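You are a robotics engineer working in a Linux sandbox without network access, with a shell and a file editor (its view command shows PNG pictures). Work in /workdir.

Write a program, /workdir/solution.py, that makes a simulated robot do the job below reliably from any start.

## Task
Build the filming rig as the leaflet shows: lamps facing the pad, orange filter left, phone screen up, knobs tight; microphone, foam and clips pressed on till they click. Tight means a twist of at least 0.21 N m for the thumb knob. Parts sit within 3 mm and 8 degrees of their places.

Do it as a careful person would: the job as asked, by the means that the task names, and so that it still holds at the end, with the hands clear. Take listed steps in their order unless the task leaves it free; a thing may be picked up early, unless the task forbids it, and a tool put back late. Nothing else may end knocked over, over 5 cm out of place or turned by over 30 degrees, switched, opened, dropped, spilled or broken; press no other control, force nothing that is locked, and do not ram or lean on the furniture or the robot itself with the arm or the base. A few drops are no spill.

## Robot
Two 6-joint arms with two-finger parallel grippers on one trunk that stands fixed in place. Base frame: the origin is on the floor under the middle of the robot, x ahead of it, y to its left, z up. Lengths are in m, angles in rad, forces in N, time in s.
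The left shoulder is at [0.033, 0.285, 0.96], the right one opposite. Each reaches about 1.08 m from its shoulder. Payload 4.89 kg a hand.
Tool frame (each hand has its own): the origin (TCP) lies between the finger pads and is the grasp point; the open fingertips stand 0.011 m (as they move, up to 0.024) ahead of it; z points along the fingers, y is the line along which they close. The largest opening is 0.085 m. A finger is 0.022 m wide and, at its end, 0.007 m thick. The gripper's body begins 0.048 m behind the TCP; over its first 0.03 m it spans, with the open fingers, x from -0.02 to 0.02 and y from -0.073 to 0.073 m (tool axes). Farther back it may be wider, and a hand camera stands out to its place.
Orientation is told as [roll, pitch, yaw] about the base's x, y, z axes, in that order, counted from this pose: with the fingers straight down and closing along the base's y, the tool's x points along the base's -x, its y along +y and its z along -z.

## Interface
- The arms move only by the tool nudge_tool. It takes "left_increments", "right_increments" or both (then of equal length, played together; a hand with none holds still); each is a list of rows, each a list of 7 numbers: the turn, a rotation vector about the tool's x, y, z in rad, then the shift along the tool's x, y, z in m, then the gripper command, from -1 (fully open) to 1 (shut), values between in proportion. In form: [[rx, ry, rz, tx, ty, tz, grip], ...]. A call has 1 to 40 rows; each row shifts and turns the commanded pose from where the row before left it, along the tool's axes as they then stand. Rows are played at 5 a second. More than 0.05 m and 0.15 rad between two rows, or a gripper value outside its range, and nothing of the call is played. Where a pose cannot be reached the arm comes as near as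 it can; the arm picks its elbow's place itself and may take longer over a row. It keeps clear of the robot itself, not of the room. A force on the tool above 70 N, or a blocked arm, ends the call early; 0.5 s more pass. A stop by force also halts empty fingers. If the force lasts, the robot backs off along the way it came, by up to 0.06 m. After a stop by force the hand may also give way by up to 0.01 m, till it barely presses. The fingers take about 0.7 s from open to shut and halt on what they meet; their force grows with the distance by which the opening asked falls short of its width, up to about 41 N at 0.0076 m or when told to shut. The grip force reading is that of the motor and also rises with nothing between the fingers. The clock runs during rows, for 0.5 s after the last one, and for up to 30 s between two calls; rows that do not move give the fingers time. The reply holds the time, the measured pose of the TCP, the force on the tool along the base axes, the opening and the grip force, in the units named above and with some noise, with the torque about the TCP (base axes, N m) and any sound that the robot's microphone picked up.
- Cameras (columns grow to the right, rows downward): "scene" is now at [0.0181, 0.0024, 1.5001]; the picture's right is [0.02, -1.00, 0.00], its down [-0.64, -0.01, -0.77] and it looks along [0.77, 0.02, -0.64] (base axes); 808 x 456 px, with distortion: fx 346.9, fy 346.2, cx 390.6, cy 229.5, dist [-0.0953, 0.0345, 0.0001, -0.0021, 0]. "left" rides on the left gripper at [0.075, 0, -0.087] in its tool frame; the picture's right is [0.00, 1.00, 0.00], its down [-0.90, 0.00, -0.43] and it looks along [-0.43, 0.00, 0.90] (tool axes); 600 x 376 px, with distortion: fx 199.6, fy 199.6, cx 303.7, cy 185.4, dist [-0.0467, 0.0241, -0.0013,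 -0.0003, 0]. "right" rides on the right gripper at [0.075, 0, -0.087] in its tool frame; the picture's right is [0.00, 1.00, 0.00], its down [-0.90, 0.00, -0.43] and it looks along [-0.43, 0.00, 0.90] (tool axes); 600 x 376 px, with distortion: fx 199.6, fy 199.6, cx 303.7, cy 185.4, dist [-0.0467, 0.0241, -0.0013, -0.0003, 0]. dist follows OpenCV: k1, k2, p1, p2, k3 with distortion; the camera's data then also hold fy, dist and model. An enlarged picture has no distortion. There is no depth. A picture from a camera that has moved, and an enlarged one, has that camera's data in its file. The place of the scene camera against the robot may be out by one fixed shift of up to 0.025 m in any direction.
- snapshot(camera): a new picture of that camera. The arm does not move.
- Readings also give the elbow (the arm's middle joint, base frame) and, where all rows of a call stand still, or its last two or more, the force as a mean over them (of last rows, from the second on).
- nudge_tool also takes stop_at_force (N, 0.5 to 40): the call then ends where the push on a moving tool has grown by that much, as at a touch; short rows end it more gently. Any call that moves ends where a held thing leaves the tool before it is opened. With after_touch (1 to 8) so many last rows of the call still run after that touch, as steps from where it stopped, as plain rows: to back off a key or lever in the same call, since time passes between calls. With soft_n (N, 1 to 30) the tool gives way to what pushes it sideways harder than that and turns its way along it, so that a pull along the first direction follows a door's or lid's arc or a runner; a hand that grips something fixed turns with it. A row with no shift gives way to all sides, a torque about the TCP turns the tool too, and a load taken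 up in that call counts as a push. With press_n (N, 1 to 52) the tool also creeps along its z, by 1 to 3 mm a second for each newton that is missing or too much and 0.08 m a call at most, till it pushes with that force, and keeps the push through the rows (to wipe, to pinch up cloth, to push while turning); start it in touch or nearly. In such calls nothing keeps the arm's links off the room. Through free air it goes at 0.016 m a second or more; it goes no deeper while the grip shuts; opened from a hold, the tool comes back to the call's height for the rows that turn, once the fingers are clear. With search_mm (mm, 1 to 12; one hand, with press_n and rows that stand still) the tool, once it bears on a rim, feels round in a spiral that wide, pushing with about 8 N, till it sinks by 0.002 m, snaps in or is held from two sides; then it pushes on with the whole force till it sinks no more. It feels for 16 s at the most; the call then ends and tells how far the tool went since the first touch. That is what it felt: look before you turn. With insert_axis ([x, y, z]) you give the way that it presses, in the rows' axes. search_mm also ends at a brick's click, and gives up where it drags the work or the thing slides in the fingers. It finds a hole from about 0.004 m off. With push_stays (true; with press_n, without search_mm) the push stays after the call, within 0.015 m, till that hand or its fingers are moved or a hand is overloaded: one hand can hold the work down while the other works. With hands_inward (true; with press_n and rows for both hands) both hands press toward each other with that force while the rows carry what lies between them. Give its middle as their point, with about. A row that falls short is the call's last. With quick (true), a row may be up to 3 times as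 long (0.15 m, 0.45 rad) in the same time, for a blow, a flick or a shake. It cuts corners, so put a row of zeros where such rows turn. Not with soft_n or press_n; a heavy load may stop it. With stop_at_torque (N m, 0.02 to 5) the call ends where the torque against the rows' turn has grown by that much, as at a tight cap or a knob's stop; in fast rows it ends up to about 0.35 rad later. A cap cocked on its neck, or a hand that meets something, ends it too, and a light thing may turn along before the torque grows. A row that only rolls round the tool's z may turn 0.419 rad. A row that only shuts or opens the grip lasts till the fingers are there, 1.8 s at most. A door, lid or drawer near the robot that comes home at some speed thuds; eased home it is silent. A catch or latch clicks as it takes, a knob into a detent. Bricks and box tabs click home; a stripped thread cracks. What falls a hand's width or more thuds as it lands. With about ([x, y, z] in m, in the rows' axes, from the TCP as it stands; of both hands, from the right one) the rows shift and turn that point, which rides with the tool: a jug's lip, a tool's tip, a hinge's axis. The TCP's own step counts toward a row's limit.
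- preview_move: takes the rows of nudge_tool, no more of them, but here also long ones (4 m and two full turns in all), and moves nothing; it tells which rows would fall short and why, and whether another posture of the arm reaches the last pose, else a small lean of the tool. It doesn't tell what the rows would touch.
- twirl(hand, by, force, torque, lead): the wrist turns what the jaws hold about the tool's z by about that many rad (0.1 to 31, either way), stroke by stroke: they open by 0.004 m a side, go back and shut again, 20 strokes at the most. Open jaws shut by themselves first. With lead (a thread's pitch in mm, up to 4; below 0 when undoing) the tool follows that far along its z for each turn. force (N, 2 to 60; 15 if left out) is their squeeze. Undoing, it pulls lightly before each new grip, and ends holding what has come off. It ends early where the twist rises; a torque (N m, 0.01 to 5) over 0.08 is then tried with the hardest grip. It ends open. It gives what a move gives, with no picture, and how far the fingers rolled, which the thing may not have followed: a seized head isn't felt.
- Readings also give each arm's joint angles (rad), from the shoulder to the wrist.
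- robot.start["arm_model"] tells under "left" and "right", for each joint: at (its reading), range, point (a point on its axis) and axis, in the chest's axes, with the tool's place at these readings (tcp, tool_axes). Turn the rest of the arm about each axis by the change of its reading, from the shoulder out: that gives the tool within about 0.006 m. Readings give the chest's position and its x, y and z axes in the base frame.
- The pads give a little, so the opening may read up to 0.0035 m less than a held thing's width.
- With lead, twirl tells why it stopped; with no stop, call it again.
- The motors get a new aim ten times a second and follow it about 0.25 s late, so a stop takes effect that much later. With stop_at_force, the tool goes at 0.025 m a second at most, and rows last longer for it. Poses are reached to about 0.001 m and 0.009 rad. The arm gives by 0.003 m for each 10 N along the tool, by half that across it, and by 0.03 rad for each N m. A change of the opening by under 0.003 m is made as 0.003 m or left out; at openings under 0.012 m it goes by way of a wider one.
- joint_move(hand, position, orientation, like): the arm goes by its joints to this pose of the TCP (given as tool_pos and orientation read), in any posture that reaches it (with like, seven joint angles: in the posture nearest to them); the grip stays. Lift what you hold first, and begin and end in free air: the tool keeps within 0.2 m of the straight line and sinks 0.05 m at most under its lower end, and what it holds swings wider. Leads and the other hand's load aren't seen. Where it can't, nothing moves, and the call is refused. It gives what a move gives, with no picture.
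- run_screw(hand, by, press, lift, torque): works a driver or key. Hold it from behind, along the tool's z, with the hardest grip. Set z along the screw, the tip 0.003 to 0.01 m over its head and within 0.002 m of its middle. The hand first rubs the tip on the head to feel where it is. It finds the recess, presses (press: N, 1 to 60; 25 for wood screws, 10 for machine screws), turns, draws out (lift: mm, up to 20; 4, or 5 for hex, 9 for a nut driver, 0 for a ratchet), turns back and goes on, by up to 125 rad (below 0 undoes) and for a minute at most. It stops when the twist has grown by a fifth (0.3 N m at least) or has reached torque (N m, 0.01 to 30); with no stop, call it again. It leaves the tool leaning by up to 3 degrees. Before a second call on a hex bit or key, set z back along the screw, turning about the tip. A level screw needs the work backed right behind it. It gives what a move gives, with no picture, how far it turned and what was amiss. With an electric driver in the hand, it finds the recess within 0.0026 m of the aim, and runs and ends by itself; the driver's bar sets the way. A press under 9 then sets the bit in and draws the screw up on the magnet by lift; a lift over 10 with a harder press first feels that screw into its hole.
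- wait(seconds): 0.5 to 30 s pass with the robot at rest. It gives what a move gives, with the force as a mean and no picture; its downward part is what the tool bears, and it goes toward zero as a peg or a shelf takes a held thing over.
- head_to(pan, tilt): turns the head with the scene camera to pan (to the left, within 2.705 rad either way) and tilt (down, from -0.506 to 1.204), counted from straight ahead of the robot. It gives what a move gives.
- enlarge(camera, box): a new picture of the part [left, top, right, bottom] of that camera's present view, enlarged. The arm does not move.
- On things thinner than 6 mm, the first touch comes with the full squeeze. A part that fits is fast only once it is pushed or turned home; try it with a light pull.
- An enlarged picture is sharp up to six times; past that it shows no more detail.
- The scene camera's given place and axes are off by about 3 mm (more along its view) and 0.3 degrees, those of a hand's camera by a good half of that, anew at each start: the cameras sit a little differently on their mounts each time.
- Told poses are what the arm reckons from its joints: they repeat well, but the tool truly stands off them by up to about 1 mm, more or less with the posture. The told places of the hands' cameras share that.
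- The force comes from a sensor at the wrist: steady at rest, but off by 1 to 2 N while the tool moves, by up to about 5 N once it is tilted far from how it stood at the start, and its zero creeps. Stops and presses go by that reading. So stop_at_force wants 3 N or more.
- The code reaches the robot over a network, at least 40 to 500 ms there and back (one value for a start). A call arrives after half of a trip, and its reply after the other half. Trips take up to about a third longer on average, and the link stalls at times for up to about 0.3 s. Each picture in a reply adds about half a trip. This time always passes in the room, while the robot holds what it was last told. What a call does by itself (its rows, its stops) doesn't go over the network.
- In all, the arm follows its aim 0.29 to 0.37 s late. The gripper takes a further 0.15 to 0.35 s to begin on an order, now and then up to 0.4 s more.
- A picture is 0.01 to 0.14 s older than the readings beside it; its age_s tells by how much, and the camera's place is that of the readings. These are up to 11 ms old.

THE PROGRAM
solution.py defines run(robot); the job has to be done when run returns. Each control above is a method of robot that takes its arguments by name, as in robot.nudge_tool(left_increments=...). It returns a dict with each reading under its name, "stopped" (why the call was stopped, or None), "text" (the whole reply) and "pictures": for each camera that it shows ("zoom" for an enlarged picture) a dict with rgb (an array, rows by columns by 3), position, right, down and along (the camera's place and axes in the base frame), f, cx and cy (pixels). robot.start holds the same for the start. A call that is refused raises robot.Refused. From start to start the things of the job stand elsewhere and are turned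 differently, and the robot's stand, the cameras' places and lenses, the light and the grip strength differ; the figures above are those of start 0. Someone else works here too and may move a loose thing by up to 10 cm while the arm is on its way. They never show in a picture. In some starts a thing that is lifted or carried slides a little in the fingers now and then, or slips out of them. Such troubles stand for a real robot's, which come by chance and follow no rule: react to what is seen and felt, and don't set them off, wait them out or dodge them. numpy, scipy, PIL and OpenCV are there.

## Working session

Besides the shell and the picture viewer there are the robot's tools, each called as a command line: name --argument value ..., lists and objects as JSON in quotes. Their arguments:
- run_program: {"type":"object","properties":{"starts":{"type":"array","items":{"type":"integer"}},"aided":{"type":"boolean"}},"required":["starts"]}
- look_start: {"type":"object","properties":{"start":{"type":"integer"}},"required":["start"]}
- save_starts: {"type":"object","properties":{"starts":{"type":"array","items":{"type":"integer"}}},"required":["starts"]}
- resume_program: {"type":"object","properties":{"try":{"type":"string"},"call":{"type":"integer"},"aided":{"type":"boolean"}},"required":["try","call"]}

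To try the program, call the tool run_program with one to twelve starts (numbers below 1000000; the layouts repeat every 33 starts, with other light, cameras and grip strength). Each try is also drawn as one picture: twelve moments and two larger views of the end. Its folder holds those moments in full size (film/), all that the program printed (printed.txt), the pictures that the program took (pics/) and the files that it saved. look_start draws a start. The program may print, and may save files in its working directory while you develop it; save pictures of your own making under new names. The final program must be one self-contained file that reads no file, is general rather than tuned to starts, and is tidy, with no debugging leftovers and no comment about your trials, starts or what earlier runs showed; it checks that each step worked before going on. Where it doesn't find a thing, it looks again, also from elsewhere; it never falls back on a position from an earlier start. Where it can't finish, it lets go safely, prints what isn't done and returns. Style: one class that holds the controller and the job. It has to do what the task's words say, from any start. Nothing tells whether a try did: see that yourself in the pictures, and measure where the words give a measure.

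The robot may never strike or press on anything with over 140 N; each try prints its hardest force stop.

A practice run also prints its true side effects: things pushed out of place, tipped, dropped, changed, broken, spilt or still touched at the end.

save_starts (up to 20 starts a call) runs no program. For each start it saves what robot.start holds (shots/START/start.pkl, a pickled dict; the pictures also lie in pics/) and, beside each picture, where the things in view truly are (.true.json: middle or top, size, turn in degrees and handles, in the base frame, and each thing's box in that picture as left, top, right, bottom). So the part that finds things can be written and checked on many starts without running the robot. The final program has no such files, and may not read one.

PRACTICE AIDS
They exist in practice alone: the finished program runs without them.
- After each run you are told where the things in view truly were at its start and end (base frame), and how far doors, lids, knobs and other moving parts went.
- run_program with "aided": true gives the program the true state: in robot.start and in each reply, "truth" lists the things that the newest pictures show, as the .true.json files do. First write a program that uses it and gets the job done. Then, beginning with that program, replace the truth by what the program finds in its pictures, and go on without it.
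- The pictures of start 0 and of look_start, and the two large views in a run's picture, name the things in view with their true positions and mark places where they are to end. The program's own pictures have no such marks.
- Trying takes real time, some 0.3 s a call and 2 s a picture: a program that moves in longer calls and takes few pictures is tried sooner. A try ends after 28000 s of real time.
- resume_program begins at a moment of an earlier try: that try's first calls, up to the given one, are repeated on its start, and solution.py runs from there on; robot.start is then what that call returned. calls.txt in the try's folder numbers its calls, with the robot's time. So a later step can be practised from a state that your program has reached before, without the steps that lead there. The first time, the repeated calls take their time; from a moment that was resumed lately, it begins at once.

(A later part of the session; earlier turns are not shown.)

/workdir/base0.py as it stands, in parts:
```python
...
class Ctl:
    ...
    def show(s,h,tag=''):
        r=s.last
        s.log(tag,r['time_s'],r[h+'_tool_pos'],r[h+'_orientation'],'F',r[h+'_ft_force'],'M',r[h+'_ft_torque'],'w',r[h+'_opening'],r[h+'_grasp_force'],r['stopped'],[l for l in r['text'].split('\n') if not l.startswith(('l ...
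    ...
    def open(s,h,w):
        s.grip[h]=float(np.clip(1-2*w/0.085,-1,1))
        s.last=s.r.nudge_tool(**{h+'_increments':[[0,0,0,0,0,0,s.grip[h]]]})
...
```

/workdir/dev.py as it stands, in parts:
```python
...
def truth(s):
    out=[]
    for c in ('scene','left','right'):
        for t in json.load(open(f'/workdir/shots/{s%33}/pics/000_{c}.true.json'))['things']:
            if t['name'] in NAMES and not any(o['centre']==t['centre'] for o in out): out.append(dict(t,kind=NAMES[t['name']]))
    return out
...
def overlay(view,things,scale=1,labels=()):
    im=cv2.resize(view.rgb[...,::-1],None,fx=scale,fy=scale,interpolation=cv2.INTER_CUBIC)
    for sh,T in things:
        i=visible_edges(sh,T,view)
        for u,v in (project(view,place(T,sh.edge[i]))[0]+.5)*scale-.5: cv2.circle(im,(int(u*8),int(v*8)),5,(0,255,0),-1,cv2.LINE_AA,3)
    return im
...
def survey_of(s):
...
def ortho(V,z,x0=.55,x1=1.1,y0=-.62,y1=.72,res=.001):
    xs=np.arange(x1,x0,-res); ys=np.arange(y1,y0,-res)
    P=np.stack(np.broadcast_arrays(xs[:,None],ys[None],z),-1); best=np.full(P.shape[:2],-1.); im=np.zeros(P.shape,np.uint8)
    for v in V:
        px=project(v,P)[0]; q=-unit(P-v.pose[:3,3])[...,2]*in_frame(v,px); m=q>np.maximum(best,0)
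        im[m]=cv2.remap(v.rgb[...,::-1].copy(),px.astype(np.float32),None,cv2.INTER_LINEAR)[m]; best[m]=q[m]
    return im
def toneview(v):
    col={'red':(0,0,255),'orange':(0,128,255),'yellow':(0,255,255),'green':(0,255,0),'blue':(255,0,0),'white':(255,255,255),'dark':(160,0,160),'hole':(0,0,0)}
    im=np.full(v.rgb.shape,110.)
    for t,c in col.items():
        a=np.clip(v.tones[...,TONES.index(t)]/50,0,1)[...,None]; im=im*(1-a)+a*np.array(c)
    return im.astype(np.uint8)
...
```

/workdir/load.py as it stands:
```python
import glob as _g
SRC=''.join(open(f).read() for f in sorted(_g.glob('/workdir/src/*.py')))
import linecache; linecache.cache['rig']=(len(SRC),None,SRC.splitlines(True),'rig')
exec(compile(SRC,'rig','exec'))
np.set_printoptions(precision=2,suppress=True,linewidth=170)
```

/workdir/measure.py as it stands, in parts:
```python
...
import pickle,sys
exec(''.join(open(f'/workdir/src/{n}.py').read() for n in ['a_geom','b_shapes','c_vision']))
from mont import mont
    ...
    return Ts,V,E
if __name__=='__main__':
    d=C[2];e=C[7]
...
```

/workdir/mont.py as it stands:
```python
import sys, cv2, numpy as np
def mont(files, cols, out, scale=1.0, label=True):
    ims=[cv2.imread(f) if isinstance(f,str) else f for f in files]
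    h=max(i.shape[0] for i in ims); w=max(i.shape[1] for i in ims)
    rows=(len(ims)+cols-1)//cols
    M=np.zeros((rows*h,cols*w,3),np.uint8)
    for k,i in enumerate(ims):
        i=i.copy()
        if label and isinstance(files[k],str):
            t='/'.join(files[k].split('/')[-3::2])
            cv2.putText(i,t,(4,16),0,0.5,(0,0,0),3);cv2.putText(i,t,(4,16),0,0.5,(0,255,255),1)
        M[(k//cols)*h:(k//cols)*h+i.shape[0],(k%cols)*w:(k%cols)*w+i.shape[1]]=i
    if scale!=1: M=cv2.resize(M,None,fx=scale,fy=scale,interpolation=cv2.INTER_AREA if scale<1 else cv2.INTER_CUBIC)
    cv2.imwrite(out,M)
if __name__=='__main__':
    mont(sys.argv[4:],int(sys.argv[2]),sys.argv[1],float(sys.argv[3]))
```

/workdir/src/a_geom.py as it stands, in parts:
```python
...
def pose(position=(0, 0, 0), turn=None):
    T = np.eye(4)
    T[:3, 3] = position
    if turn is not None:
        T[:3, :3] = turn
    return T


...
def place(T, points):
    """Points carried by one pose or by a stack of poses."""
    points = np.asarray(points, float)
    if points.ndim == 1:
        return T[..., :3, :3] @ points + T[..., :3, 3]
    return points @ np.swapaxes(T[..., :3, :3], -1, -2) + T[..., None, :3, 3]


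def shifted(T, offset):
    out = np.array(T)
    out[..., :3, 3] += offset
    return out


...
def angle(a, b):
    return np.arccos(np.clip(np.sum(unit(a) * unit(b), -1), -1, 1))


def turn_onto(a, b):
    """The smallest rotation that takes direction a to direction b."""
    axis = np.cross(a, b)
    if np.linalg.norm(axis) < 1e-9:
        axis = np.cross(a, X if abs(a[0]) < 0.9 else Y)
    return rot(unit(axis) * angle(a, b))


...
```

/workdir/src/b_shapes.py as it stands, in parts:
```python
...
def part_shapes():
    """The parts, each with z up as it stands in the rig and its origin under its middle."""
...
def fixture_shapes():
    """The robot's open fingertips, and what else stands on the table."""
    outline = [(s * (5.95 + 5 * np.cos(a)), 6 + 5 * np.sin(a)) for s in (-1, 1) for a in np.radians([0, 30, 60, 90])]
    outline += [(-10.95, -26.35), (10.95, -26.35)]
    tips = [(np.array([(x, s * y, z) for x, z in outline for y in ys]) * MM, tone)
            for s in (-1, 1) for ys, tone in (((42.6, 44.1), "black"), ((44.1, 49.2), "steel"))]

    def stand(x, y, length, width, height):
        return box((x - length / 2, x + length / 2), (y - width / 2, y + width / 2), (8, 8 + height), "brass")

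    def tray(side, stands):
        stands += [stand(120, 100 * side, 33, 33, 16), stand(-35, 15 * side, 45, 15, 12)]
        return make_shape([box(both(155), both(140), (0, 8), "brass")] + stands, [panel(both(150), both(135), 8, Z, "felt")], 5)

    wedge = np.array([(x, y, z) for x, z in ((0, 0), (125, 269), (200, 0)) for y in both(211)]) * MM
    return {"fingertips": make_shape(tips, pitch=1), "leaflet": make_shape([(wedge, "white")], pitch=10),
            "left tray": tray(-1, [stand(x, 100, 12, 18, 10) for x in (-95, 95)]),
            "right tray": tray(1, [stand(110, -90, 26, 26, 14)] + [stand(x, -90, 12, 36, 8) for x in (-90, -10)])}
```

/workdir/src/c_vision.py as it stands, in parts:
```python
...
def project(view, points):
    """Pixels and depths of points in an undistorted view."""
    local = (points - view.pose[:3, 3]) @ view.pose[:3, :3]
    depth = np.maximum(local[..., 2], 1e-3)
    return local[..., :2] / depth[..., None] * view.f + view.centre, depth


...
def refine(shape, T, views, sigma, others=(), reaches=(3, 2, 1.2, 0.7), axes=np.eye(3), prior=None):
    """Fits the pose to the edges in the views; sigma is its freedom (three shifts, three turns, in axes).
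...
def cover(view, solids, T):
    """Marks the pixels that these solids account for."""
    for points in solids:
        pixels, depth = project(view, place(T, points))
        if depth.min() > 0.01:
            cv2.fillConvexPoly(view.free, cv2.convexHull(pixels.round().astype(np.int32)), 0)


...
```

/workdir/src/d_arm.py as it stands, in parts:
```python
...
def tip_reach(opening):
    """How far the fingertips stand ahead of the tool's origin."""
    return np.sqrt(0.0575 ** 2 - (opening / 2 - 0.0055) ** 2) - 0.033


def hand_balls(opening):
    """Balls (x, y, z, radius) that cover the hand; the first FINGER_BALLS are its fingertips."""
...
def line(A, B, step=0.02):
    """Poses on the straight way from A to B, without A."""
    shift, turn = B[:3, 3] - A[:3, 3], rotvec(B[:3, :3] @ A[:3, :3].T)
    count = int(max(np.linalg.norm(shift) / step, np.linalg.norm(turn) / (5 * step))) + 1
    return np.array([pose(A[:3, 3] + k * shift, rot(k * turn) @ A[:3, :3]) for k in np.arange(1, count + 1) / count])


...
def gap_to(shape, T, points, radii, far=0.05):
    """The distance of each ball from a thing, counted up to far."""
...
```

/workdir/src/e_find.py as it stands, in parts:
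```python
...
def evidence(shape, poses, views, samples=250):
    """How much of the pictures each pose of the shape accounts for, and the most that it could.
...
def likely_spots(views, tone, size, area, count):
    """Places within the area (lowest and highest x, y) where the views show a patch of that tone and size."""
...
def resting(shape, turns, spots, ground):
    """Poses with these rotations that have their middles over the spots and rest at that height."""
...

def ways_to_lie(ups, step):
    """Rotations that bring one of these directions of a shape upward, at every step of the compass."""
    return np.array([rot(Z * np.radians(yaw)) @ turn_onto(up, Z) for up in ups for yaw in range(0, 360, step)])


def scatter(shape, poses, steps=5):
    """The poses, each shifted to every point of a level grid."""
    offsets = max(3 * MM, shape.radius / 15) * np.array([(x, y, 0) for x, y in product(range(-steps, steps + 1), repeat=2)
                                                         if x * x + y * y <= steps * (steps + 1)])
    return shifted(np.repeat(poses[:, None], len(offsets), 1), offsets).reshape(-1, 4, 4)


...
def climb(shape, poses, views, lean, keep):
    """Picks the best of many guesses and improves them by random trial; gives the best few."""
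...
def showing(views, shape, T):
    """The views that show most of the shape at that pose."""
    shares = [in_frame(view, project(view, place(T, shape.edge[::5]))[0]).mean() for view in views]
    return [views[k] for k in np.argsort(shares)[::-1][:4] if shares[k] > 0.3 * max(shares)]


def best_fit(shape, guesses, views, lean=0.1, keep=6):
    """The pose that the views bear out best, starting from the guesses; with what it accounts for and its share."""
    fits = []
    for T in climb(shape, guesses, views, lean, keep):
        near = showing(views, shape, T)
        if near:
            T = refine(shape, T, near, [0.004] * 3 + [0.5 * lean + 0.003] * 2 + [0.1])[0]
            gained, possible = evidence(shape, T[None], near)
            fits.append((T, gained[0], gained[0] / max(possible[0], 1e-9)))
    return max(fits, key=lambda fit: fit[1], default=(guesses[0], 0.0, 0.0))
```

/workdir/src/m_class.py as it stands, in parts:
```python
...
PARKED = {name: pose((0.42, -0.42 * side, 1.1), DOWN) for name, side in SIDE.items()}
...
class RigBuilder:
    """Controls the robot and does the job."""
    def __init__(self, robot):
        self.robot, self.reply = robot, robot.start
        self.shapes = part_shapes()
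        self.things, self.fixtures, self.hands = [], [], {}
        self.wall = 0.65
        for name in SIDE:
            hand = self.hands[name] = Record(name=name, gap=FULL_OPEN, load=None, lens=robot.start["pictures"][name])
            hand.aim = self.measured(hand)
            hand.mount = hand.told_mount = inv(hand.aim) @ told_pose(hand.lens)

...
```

View /workdir/tmp/a.png

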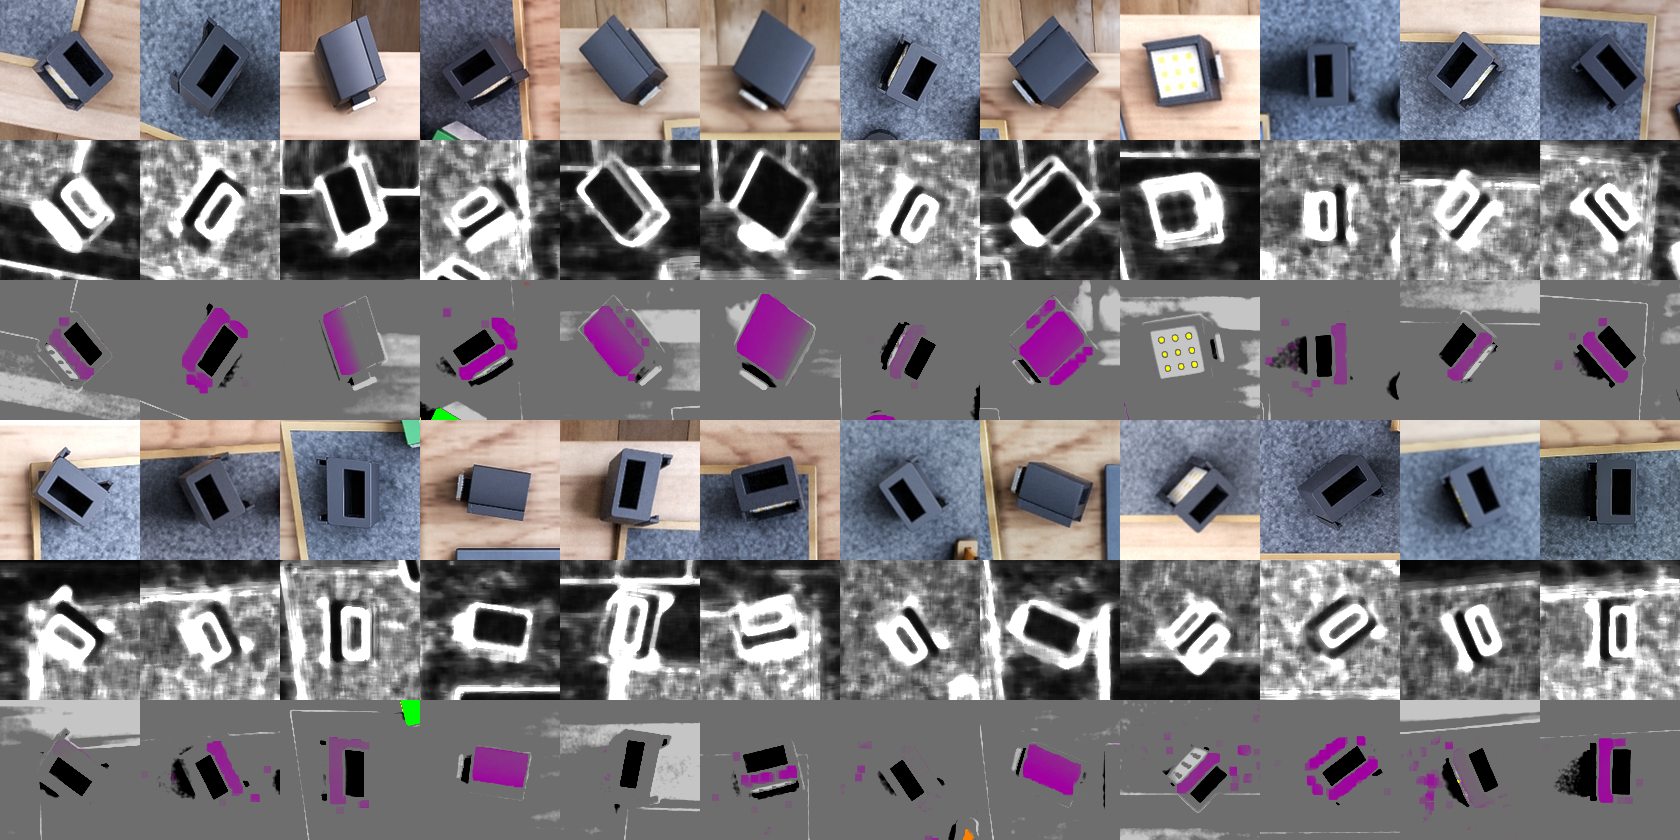

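```bash
cd /workdir; cat > src/f_kinds.py <<'E'


# ---------------------------------------------------------------- kinds of parts and ways to hold them

ROUND = 18


def make_grips(shape, axis, width, centres, turns):
    """Tool poses on a part for jaws that close along that axis, for each of its like turns; with what each costs.

    A grip is the better the more of the pads it uses and the nearer they are to the part's middle.
    """
    width *= MM
    tip = tip_reach(width)
    ahead = -Z if axis is not Z else -X
    poses = np.array([pose(np.array(centre) * MM + turn @ [aside * MM, 0, overlap * MM - tip], turn)
                      for sign in (1, -1) for tilt in np.radians(np.arange(0, 360, 15))
                      for turn in [rot(axis * tilt) @ np.c_[np.cross(sign * axis, ahead), sign * axis, ahead]]
                      for centre in centres for aside in (-6, 0, 6) for overlap in (-1, 0.5, 2, 3.5, 5, 7, 10, 14)])
    pad = np.array([(x * MM, 0, tip - back * MM) for x in range(-9, 10, 3) for back in range(1, 32, 3)])
    touching = np.all([gap_to(shape, np.eye(4), place(poses, pad + side * (width / 2 - 0.7 * MM) * Y), 0.0, MM) < 0
                       for side in (-1, 1)], 0)
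    count = np.maximum(touching.sum(1), 1)
    lever = np.sum(place(poses, pad) * touching[..., None], 1) / count[:, None] - shape.middle
    cost = 2 / np.sqrt(count) + np.linalg.norm(lever * [30, 30, 2], axis=1)
    poses, cost = poses[count > 3], cost[count > 3]
    balls = hand_balls(min(width + 4 * MM, FULL_OPEN))
    gaps = gap_to(shape, np.eye(4), place(poses, balls[:, :3]), balls[:, 3], 6 * MM)
    free = (gaps[:, :FINGER_BALLS].min(1) > MM) & (gaps[:, FINGER_BALLS:].min(1) > 2 * MM)
    likes = np.array([pose(turn=rot(Z * 2 * np.pi * k / turns)) for k in range(turns)])
    return Record(width=width, poses=likes[:, None] @ poses[free], cost=cost[free])


def part_kinds():
    """What there is to know of each kind of part.

    count: how many there are; turns: how many turns about z look alike; tones: what gives it away;
    ups: which sides may lie upward; stands: which of them it can be put down with;
    jaws: the axes, widths and points by which it can be held.
    """
    def column(*heights):
        return [(0, 0, z) for z in heights]

    sockets = [(s * SOCKET_AT[0], SOCKET_AT[1], 28) for s in (-1, 1)]
    gel = [(X, 3.1, column(46)), (Y, 34.9, column(46))]
    table = {
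        "base": (1, 1, ["slate"], [Z], [], [(X, 31.7, sockets), (Y, 31.7, sockets)]),
        "bridge": (1, 2, ["red"], [Z, -Z], [Z], [(Y, 62.8, column(4)), (Y, 10.4, [(0, 26.2, 4)])]),
        "phone": (1, 2, ["black"], [Z], [Z], [(Y, 56, column(4.5))]),
        "pad": (1, 2, ["red"], [Z], [Z], [(X, 58.2, column(8))]),
        "orange filter": (1, 2, ["orange"], [Z, X], [], gel),
        "blue filter": (1, 2, ["blue"], [Z, X], [], gel),
        "upright": (2, 4, [], [Z, X], [X], [(X, 19.7, column(80, 135))]),
        "microphone": (1, ROUND, ["black"], [Z, X], [], [(X, 17.8, column(55))]),
        "clip": (2, 2, ["yellow"], [Z, -Z, X], [Z, X], [(Y, 71, column(10)), (X, 16, column(16)), (Z, 3.8, column(16.1))]),
        "foam": (1, ROUND, ["red"], [Z, -Z, X], [Z, X], [(X, 30, column(15))]),
        "battery": (2, 2, ["green"], [Z, -Z, X, Y], [Z, X, Y],
                    [(X, 10.8, column(19, 32)), (Y, 26.7, column(19, 32)), (Z, 37.8, column(18.9))]),
        "lamp": (2, 1, ["hole", "dark", "yellow"], [Z, -Z, X, -X, Y, -Y], [Z, X],
                 [(Y, 39.7, [(-3, 0, 25), (-3, 0, 38)]), (X, 32.3, [(0.15, -14, 36), (0.15, 14, 36)])]),
        "knob": (2, ROUND, ["hole", "dark"], [Z, -Z, X], [Z, X], [(X, 31.8, column(12.5))]),
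    }
    shapes = part_shapes()
    return {name: Record(name=name, shape=shapes[name], count=count, turns=turns, tones=tones, ups=ups, stands=stands,
                         grips=[make_grips(shapes[name], *jaw, turns) for jaw in jaws])
            for name, (count, turns, tones, ups, stands, jaws) in table.items()}


def part_balls(shape, hold):
    """Small balls on a part's edges and skin, in the frame that the part has this pose in."""
    points = np.vstack([shape.edge[::len(shape.edge) // 70 + 1], shape.skin[::len(shape.skin) // 50 + 1]])
    return np.c_[place(hold, points), np.zeros(len(points))]
E
python - <<'E'
import re
s=open('src/e_find.py').read()
s=s.replace('''def ways_to_lie(ups, step):
    """Rotations that bring one of these directions of a shape upward, at every step of the compass."""
    return np.array([rot(Z * np.radians(yaw)) @ turn_onto(up, Z) for up in ups for yaw in range(0, 360, step)])
''','''def ways_to_lie(ups, turns, step):
    """Rotations that bring one of these directions of a shape upward, at every step of the compass that looks different."""
    return np.array([rot(Z * np.radians(yaw)) @ turn_onto(up, Z)
                     for up in ups for yaw in range(0, 360 // turns if up[2] else 360, step)])
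''')
s=s.replace("def scatter(shape, poses, steps=5):","def scatter(shape, poses, steps):")
open('src/e_find.py','w').write(s)
E
export OMP_NUM_THREADS=1 OPENBLAS_NUM_THREADS=1; python - <<'E'
from dev import *
t=time.time(); K=part_kinds(); print(time.time()-t)
for k in K.values(): print(k.name,len(k.shape.planes),[(g.poses.shape[:2],round(g.cost.min(),2),round(np.median(g.cost),2)) for g in k.grips])
E
```

```text
6.4098429679870605
base 164 [((1, 966), np.float64(3.64), np.float64(3.75)), ((1, 1012), np.float64(3.54), np.float64(3.8))]
bridge 120 [((2, 632), np.float64(0.39), np.float64(0.66)), ((2, 660), np.float64(1.16), np.float64(1.31))]
phone 114 [((2, 840), np.float64(0.39), np.float64(0.68))]
pad 114 [((2, 828), np.float64(0.34), np.float64(0.58))]
orange filter 12 [((2, 856), np.float64(0.26), np.float64(0.53)), ((2, 712), np.float64(0.55), np.float64(0.84))]
blue filter 12 [((2, 856), np.float64(0.26), np.float64(0.53)), ((2, 712), np.float64(0.55), np.float64(0.84))]
upright 56 [((4, 1604), np.float64(0.28), np.float64(0.44))]
microphone 126 [((18, 1056), np.float64(0.35), np.float64(0.55))]
clip 18 [((2, 1152), np.float64(0.35), np.float64(0.47)), ((2, 912), np.float64(0.55), np.float64(0.89)), ((2, 624), np.float64(0.32), np.float64(0.53))]
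foam 74 [((18, 1152), np.float64(0.39), np.float64(0.52))]
battery 12 [((2, 2240), np.float64(0.23), np.float64(0.43)), ((2, 2282), np.float64(0.31), np.float64(0.46)), ((2, 1152), np.float64(0.37), np.float64(0.57))]
lamp 72 [((1, 2152), np.float64(0.24), np.float64(0.43)), ((1, 1696), np.float64(0.8), np.float64(1.2))]
knob 52 [((18, 1148), np.float64(0.56), np.float64(0.64))]
```

```bash
cd /workdir; python - <<'E'
s=open('src/f_kinds.py').read()
s=s.replace('''    ahead = -Z if axis is not Z else -X
''','''    ahead = -Z if axis is not Z else -X
    signs = (1, -1) if turns % 2 or axis is Z else (1,)
''').replace("for sign in (1, -1) for tilt","for sign in signs for tilt").replace("(Y, 10.4, [(0, 26.2, 4)])","(Y, 10.4, [(0, -26.2, 4), (0, 26.2, 4)])")
open('src/f_kinds.py','w').write(s)
s=open('src/e_find.py').read()
a=s.index('def best_fit')
s=s[:a]+'''def laid_flat(shape, T, ups):
    """The nearest pose with one of these sides straight up, set on the table or a tray if it is that near."""
    up = max((T[:3, :3] @ way for way in ups), key=lambda way: way[2])
    turn = turn_onto(up, Z) @ T[:3, :3]
    T = pose(place(T, shape.middle) - turn @ shape.middle, turn)
    lifts = np.array([TABLE, MAT]) - place(T, shape.corners)[:, 2].min()
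    lift = lifts[np.abs(lifts).argmin()]
    return shifted(T, lift * Z * (abs(lift) < 4 * MM))


def best_fit(shape, guesses, views, ups, lean=0.1):
    """The pose that the views bear out best, starting from the guesses; with the share of it that they show."""
    fits = [(0.0, guesses[0], 0.0)]
    for T in climb(shape, guesses, views, lean, 6):
        near = showing(views, shape, T)
        if near:
            leaning = refine(shape, T, near, [0.004] * 3 + [0.5 * lean + 0.003] * 2 + [0.1])[0]
            flat = refine(shape, laid_flat(shape, leaning, ups), near, [0.004, 0.004, 0.0005, 1e-4, 1e-4, 0.1])[0]
            gained, possible = evidence(shape, np.array([leaning, flat]), near)
            fits += zip(gained * [1, 1.04], (leaning, flat), gained / np.maximum(possible, 1e-9))
    return max(fits, key=lambda fit: fit[0])[1:]


def search(kind, views, spots, steps=5):
    """The best pose of a part of that kind near the spots, and the share of it that the views show."""
    turns = ways_to_lie(kind.ups, kind.turns, 10 if kind.shape.radius > 0.05 else 15)
    ground, lean = (TABLE, 0) if kind.name == "base" else (MAT - 2 * MM, 0.1)
    guesses = np.concatenate([resting(kind.shape, turns, spot, ground) for spot in spots])
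    return best_fit(kind.shape, scatter(kind.shape, guesses, steps * (1 + (len(kind.ups) == 1))), views, all_ups(kind), lean)


def all_ups(kind):
    return [rot(Z * 2 * np.pi * k / kind.turns) @ up for up in kind.ups for k in range(kind.turns)]
'''
open('src/e_find.py','w').write(s)
s=open('src/m_class.py').read()
s=s.replace("self.shapes = part_shapes()","self.kinds, self.models = part_kinds(), fixture_shapes()")
s+='''
    def find_furniture(self, views):
        """Finds the trays and the leaflet, and from them the table's front edge and the wall."""
        turns = np.array([rot(Z * a) for a in np.linspace(-0.2, 0.2, 5)])

        def add(name, spots):
            shape = self.models[name]
            guesses = np.concatenate([resting(shape, turns, spot, TABLE) for spot in spots])
            T, share = best_fit(shape, scatter(shape, guesses, 5), views, [Z], 0)
            self.fixtures.append(Record(shape=shape, pose=laid_flat(shape, T, [Z])))
            for view in views:
                cover(view, shape.solids[1:] or shape.solids, T)
            return self.fixtures[-1].pose

        left = add("left tray", likely_spots(views, "felt", 0.1, ((0.6, 0.15), (1.05, 0.65)), 4))
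        right = add("right tray", likely_spots(views, "felt", 0.1, ((0.6, -0.55), (1.05, -0.05)), 4))
        self.middle = (left[:3, 3] + right[:3, 3]) / 2
        self.front, self.wall = self.middle[0] - 0.205, self.middle[1] + 0.61
        add("leaflet", [self.middle + [x, y, 0] for x in (0.29, 0.35, 0.41) for y in (-0.1, -0.03, 0.04, 0.1)])
        self.holders = {"upright": [place(left, (0.12, -0.1, 0)), place(right, (0.12, 0.1, 0))],
                        "microphone": [place(right, (0.11, -0.09, 0))],
                        "orange filter": [place(left, (-0.035, -0.015, 0))], "blue filter": [place(right, (-0.035, 0.015, 0))]}

    def take_stock(self, views):
        """Finds all parts in the views, the most telling ones first."""
        area = self.middle[:2] + [[-0.22, -0.62], [0.26, 0.62]]
        for kind in self.kinds.values():
            if kind.name == "lamp":
                for view in views:
                    cover(view, self.base.shape.solids, self.base.pose)
            for number in range(kind.count):
                size = min(0.8 * kind.shape.radius, 0.1)
                spots = [spot for tone in kind.tones for spot in likely_spots(views, tone, size, area, 4)]
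                T, share = search(kind, views, self.holders.get(kind.name, [])[number:number + 1] + spots)
                self.things.append(Record(kind=kind, shape=kind.shape, pose=T, share=share, fitted=False))
                self.base = self.things[0]
                for view in views:
                    cover(view, kind.shape.solids[kind.name == "base":], T)
'''
open('src/m_class.py','w').write(s)
E
cat > findtest.py <<'E'
from dev import *
def offline():
    b=RigBuilder.__new__(RigBuilder); b.kinds,b.models=KINDS,MODELS; b.things,b.fixtures=[],[]
    b.hands={n:Record(name=n,gap=FULL_OPEN,load=None,aim=PARKED[n]) for n in SIDE}; b.opening=lambda h:h.gap
    return b
def cached():
    import os
    f='/workdir/tmp/kinds.pkl'; key=''.join(open(f'/workdir/src/{n}.py').read() for n in('a_geom','b_shapes','d_arm','f_kinds'))
    if os.path.exists(f):
        k,v=pickle.load(open(f,'rb'))
        if k==key: return v
    v=part_kinds(),fixture_shapes(); pickle.dump((key,v),open(f+str(os.getpid()),'wb')); os.rename(f+str(os.getpid()),f); return v
KINDS,MODELS=cached()
def world(s):
    d=pickle.load(open(f'/workdir/data/f{s}.pkl','rb')); b=offline()
    b.fixtures=[Record(shape=MODELS[n],pose=T) for n,T in zip(('left tray','right tray','leaflet'),d['fix'])]
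    b.things=[Record(kind=KINDS[n],shape=KINDS[n].shape,pose=T,share=q,fitted=False) for n,T,q in d['things']]; b.base=b.things[0]
    b.middle=(d['fix'][0][:3,3]+d['fix'][1][:3,3])/2; b.front,b.wall=b.middle[0]-.205,b.middle[1]+.61
    return b
def report(s,things):
    tr=truth(s); txt=[]
    for th in things:
        kind,T,q=th.kind.name,th.pose,th.share
        c=place(T,th.shape.middle); m=[t for t in tr if t['kind']==kind]; tilt=np.degrees(angle(T[:3,2],Z))
        if not m: txt.append('%s %.2f'%(kind[:3],q)); continue
        t=min(m,key=lambda t:np.linalg.norm(c-t['centre'])); e=np.linalg.norm(c-t['centre'])*1000
        dy=(np.degrees(np.arctan2(T[1,0],T[0,0]))-t['yaw']+90)%180-90 if kind in('battery','clip','bridge','pad','phone') else (np.degrees(np.arctan2(T[1,0],T[0,0]))-t['yaw']+180)%360-180 if kind in('lamp','base') else 0
        bad=(e>6 or abs(tilt-t['tilt'])>8 or abs(dy)>6 and t['tilt']<45) and not(len(m)<th.kind.count and e>50)
        txt.append('%s %.2f'%(kind[:3],q)+(' [!! e%.0f tilt %.0f/%d dy %.0f]'%(e,tilt,t['tilt'],dy) if bad else ''))
    return ', '.join(txt)
if __name__=='__main__':
  for s in map(int,sys.argv[1:]):
    V=survey_of(s); b=offline(); t0=time.time(); b.find_furniture(V); b.take_stock(V)
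    print(s,'t=%.0f'%(time.time()-t0),report(s,b.things),flush=True)
    pickle.dump(dict(fix=[f.pose for f in b.fixtures],things=[(t.kind.name,t.pose,t.share) for t in b.things]),open(f'data/f{s}.pkl','wb'))
E
export OMP_NUM_THREADS=1 OPENBLAS_NUM_THREADS=1; python -c "import findtest"; (python findtest.py 0 4 7 10 11 13 & python findtest.py 15 19 21 23 26 29; wait)
```

```text
0 t=29 bas 0.81, bri 0.77, pho 0.68, pad 0.59, ora 0.63 [!! e8 tilt 2/0 dy 0], blu 0.47 [!! e5 tilt 10/0 dy 0], upr 0.14 [!! e88 tilt 90/0 dy 0], upr 0.15 [!! e89 tilt 89/0 dy 0], mic 0.64, cli 0.86, cli 0.68 [!! e4 tilt 176/148 dy -1], foa 0.76 [!! e9 tilt 180/0 dy 0], bat 0.70, bat 0.65, lam 0.44, lam 0.37, kno 0.68, kno 0.25
15 t=31 bas 0.83, bri 0.77, pho 0.78, pad 0.56 [!! e1 tilt 9/0 dy -1], ora 0.35 [!! e7 tilt 8/0 dy 0], blu 0.58, upr 0.45, upr 0.20 [!! e92 tilt 81/0 dy 0], mic 0.35 [!! e155 tilt 90/0 dy 0], cli 0.89, cli 0.82, foa 0.73 [!! e8 tilt 180/0 dy 0], bat 0.70, bat 0.52, lam 0.47, lam 0.35, kno 0.68, kno 0.59
19 t=22 bas 0.87, bri 0.75, pho 0.73, pad 0.51, ora 0.54, blu 0.48, upr 0.51, upr 0.25 [!! e91 tilt 96/0 dy 0], mic 0.57, cli 0.85, cli 0.86, foa 0.65 [!! e8 tilt 180/0 dy 0], bat 0.71, bat 0.65, lam 0.35 [!! e263 tilt 109/0 dy -154], lam 0.41, kno 0.64, kno 0.68
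4 t=29 bas 0.74, bri 0.76, pho 0.69, pad 0.59, ora 0.48, blu 0.48, upr 0.42, upr 0.50, mic 0.61, cli 0.91, cli 0.69, foa 0.72 [!! e12 tilt 160/21 dy 0], bat 0.44 [!! e4 tilt 2/0 dy 11], bat 0.76, lam 0.36 [!! e266 tilt 106/90 dy -53], lam 0.22 [!! e380 tilt 147/90 dy -17], kno 0.70, kno 0.71
21 t=23 bas 0.81, bri 0.81 [!! e4 tilt 180/0 dy 0], pho 0.68, pad 0.52, ora 0.46, blu 0.53, upr 0.45, upr 0.52, mic 0.17 [!! e277 tilt 91/0 dy 0], cli 0.82, cli 0.92, foa 0.74 [!! e8 tilt 180/0 dy 0], bat 0.62, bat 0.48, lam 0.50, lam 0.39 [!! e389 tilt 97/0 dy 19], kno 0.40, kno 0.16
7 t=25 bas 0.85, bri 0.80, pho 0.75, pad 0.62, ora 0.49, blu 0.47, upr 0.18 [!! e86 tilt 90/0 dy 0], upr 0.22 [!! e84 tilt 90/0 dy 0], mic 0.59, cli 0.73, cli 0.71, foa 0.75 [!! e8 tilt 180/0 dy 0], bat 0.65, bat 0.52, lam 0.52, lam 0.39, kno 0.65, kno 0.72
23 t=25 bas 0.85, bri 0.75, pho 0.75, pad 0.63, ora 0.38 [!! e7 tilt 8/0 dy 0], blu 0.39, upr 0.47, upr 0.27 [!! e92 tilt 82/0 dy 0], mic 0.65, cli 0.77, cli 0.73, foa 0.93, bat 0.67, bat 0.42, lam 0.27, lam 0.31 [!! e289 tilt 105/0 dy -36], kno 0.45, kno 0.44
10 t=25 bas 0.84, bri 0.73 [!! e5 tilt 180/0 dy -0], pho 0.75, pad 0.62, ora 0.44 [!! e9 tilt 5/0 dy 0], blu 0.49, upr 0.54, upr 0.09 [!! e89 tilt 90/0 dy 0], mic 0.65, cli 0.88, cli 0.70, foa 0.70 [!! e10 tilt 160/22 dy 0], bat 0.67, bat 0.64, lam 0.46, lam 0.39 [!! e315 tilt 102/0 dy -122], kno 0.69, kno 0.22
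26 t=23 bas 0.76, bri 0.79, pho 0.67 [!! e10 tilt 9/0 dy -0], pad 0.58, ora 0.30, blu 0.60, upr 0.18 [!! e93 tilt 88/0 dy 0], upr 0.56, mic 0.22 [!! e176 tilt 91/0 dy 0], cli 0.84, cli 0.93, foa 0.93, bat 0.68, bat 0.68, lam 0.43, lam 0.37, kno 0.63, kno 0.57
11 t=24 bas 0.90, bri 0.79 [!! e5 tilt 169/10 dy -0], pho 0.73, pad 0.61, ora 0.31, blu 0.57, upr 0.10 [!! e102 tilt 85/0 dy 0], upr 0.18 [!! e100 tilt 104/0 dy 0], mic 0.59, cli 0.90, cli 0.43, foa 0.74 [!! e8 tilt 180/0 dy 0], bat 0.57, bat 0.72, lam 0.32 [!! e397 tilt 93/90 dy -146], lam 0.31, kno 0.26, kno 0.61
29 t=24 bas 0.80 [!! e8 tilt 0/0 dy -0], bri 0.61 [!! e8 tilt 2/10 dy -1], pho 0.72, pad 0.60, ora 0.29, blu 0.42, upr 0.18 [!! e34 tilt 40/0 dy 0], upr 0.17 [!! e86 tilt 80/0 dy 0], mic 0.71, cli 0.78, cli 0.76, foa 0.86, bat 0.61, bat 0.74, lam 0.36 [!! e395 tilt 89/0 dy 62], lam 0.29 [!! e6 tilt 9/0 dy 0], kno 0.67, kno 0.46
13 t=24 bas 0.81, bri 0.78, pho 0.69, pad 0.57, ora 0.67 [!! e8 tilt 8/0 dy 0], blu 0.37, upr 0.41, upr 0.27 [!! e95 tilt 92/0 dy 0], mic 0.34 [!! e289 tilt 100/0 dy 0], cli 0.86, cli 0.73 [!! e7 tilt 0/0 dy -0], foa 0.72 [!! e9 tilt 180/0 dy 0], bat 0.71 [!! e6 tilt 0/0 dy -1], bat 0.46, lam 0.41, lam 0.30, kno 0.45, kno 0.40 [!! e7 tilt 0/0 dy 0]
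```

```bash
cd /workdir; export OMP_NUM_THREADS=1 OPENBLAS_NUM_THREADS=1; cat > showfit.py <<'E'
from findtest import *
def crops(s,sel,n=2,size=150):
    V=survey_of(s); b=world(s); out=[]
    for k,t in enumerate(b.things):
        if not sel(t,k): continue
        c=place(t.pose,t.shape.middle)
        for v in showing(V,t.shape,t.pose)[:n]:
            u,w=project(v,c)[0].astype(int); h=size//2; P=300
            def crop(im): return cv2.copyMakeBorder(im,P,P,P,P,0)[w+P-h:w+P+h,u+P-h:u+P+h].copy()
            a=crop(overlay(v,[(t.shape,t.pose)])); cv2.putText(a,'%d %s %.2f'%(s,t.kind.name[:4],t.share),(2,12),0,.4,(0,255,255))
            out+=[a,crop(toneview(v))]
    return out
if __name__=='__main__':
    ims=[]
    for s in (19,4,21,23,10,11,29):
        tr=[np.array(t['centre']) for t in truth(s) if t['kind']=='lamp']
        ims+=crops(s,lambda t,k:t.kind.name=='lamp' and min(np.linalg.norm(place(t.pose,t.shape.middle)-c) for c in tr)>.02)
    for s in (15,21,26,13): ims+=crops(s,lambda t,k:t.kind.name=='microphone')
    mont(ims,12,'tmp/a.png')
E
python showfit.py
```

```text
(no output)
```

View /workdir/tmp/a.png

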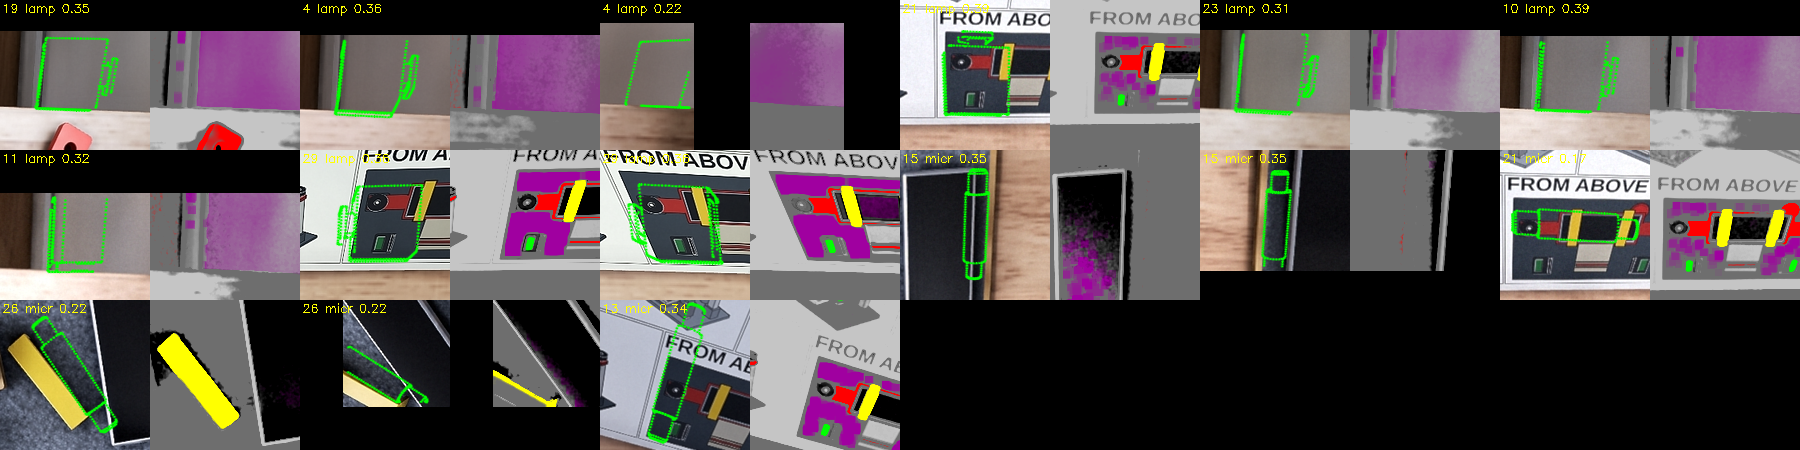

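```bash
cd /workdir; export OMP_NUM_THREADS=1 OPENBLAS_NUM_THREADS=1; cat > /tmp/t.py <<'E'
import sys; sys.path.insert(0,'/workdir')
from findtest import *
ims=[]
for s in STARTS:
    V=survey_of(s); b=world(s); L=b.fixtures[2]
    print(s,(L.pose[:3,3]-b.middle).round(3),np.degrees(np.arctan2(L.pose[1,0],L.pose[0,0])).round(1), b.middle.round(3))
    im=ortho(V,0.74,x0=b.middle[0]-.3,x1=b.middle[0]+.35,y0=b.middle[1]-.75,y1=b.middle[1]+.75,res=.0025)
    def px(p): return (int((b.middle[1]+.75-p[1])/.0025),int((b.middle[0]+.35-p[0])/.0025))
    cv2.line(im,px(place(L.pose,[0,-.211,0])),px(place(L.pose,[0,.211,0])),(0,255,0),1)
    cv2.rectangle(im,px(b.middle+[-.205,-.55,0]),px(b.middle+[.26,.55,0]),(255,0,0),1)
    ims.append(im)
mont(ims,3,'tmp/a.png')
E
python /tmp/t.py
```

```text
0 [ 0.26  0.08 -0.  ] -4.6 [0.83 0.06 0.74]
4 [0.22 0.03 0.  ] 6.7 [0.79 0.11 0.74]
7 [ 0.26 -0.1   0.  ] 8.9 [0.78 0.02 0.74]
10 [ 0.31 -0.02 -0.01] 18.3 [0.78 0.06 0.74]
11 [ 0.33 -0.05 -0.01] -5.3 [0.76 0.06 0.74]
13 [ 0.29 -0.11  0.  ] -9.9 [ 0.79 -0.03  0.74]
15 [ 0.26  0.03 -0.01] 13.4 [0.78 0.14 0.74]
19 [ 0.25 -0.03  0.  ] 6.0 [0.78 0.16 0.74]
21 [ 0.26 -0.06  0.01] 14.8 [ 0.79 -0.04  0.74]
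23 [ 0.25 -0.05  0.  ] -0.9 [0.78 0.06 0.74]
26 [ 0.26 -0.17 -0.01] -7.3 [0.88 0.16 0.74]
29 [ 0.26 -0.01 -0.  ] 1.5 [0.78 0.06 0.74]
```

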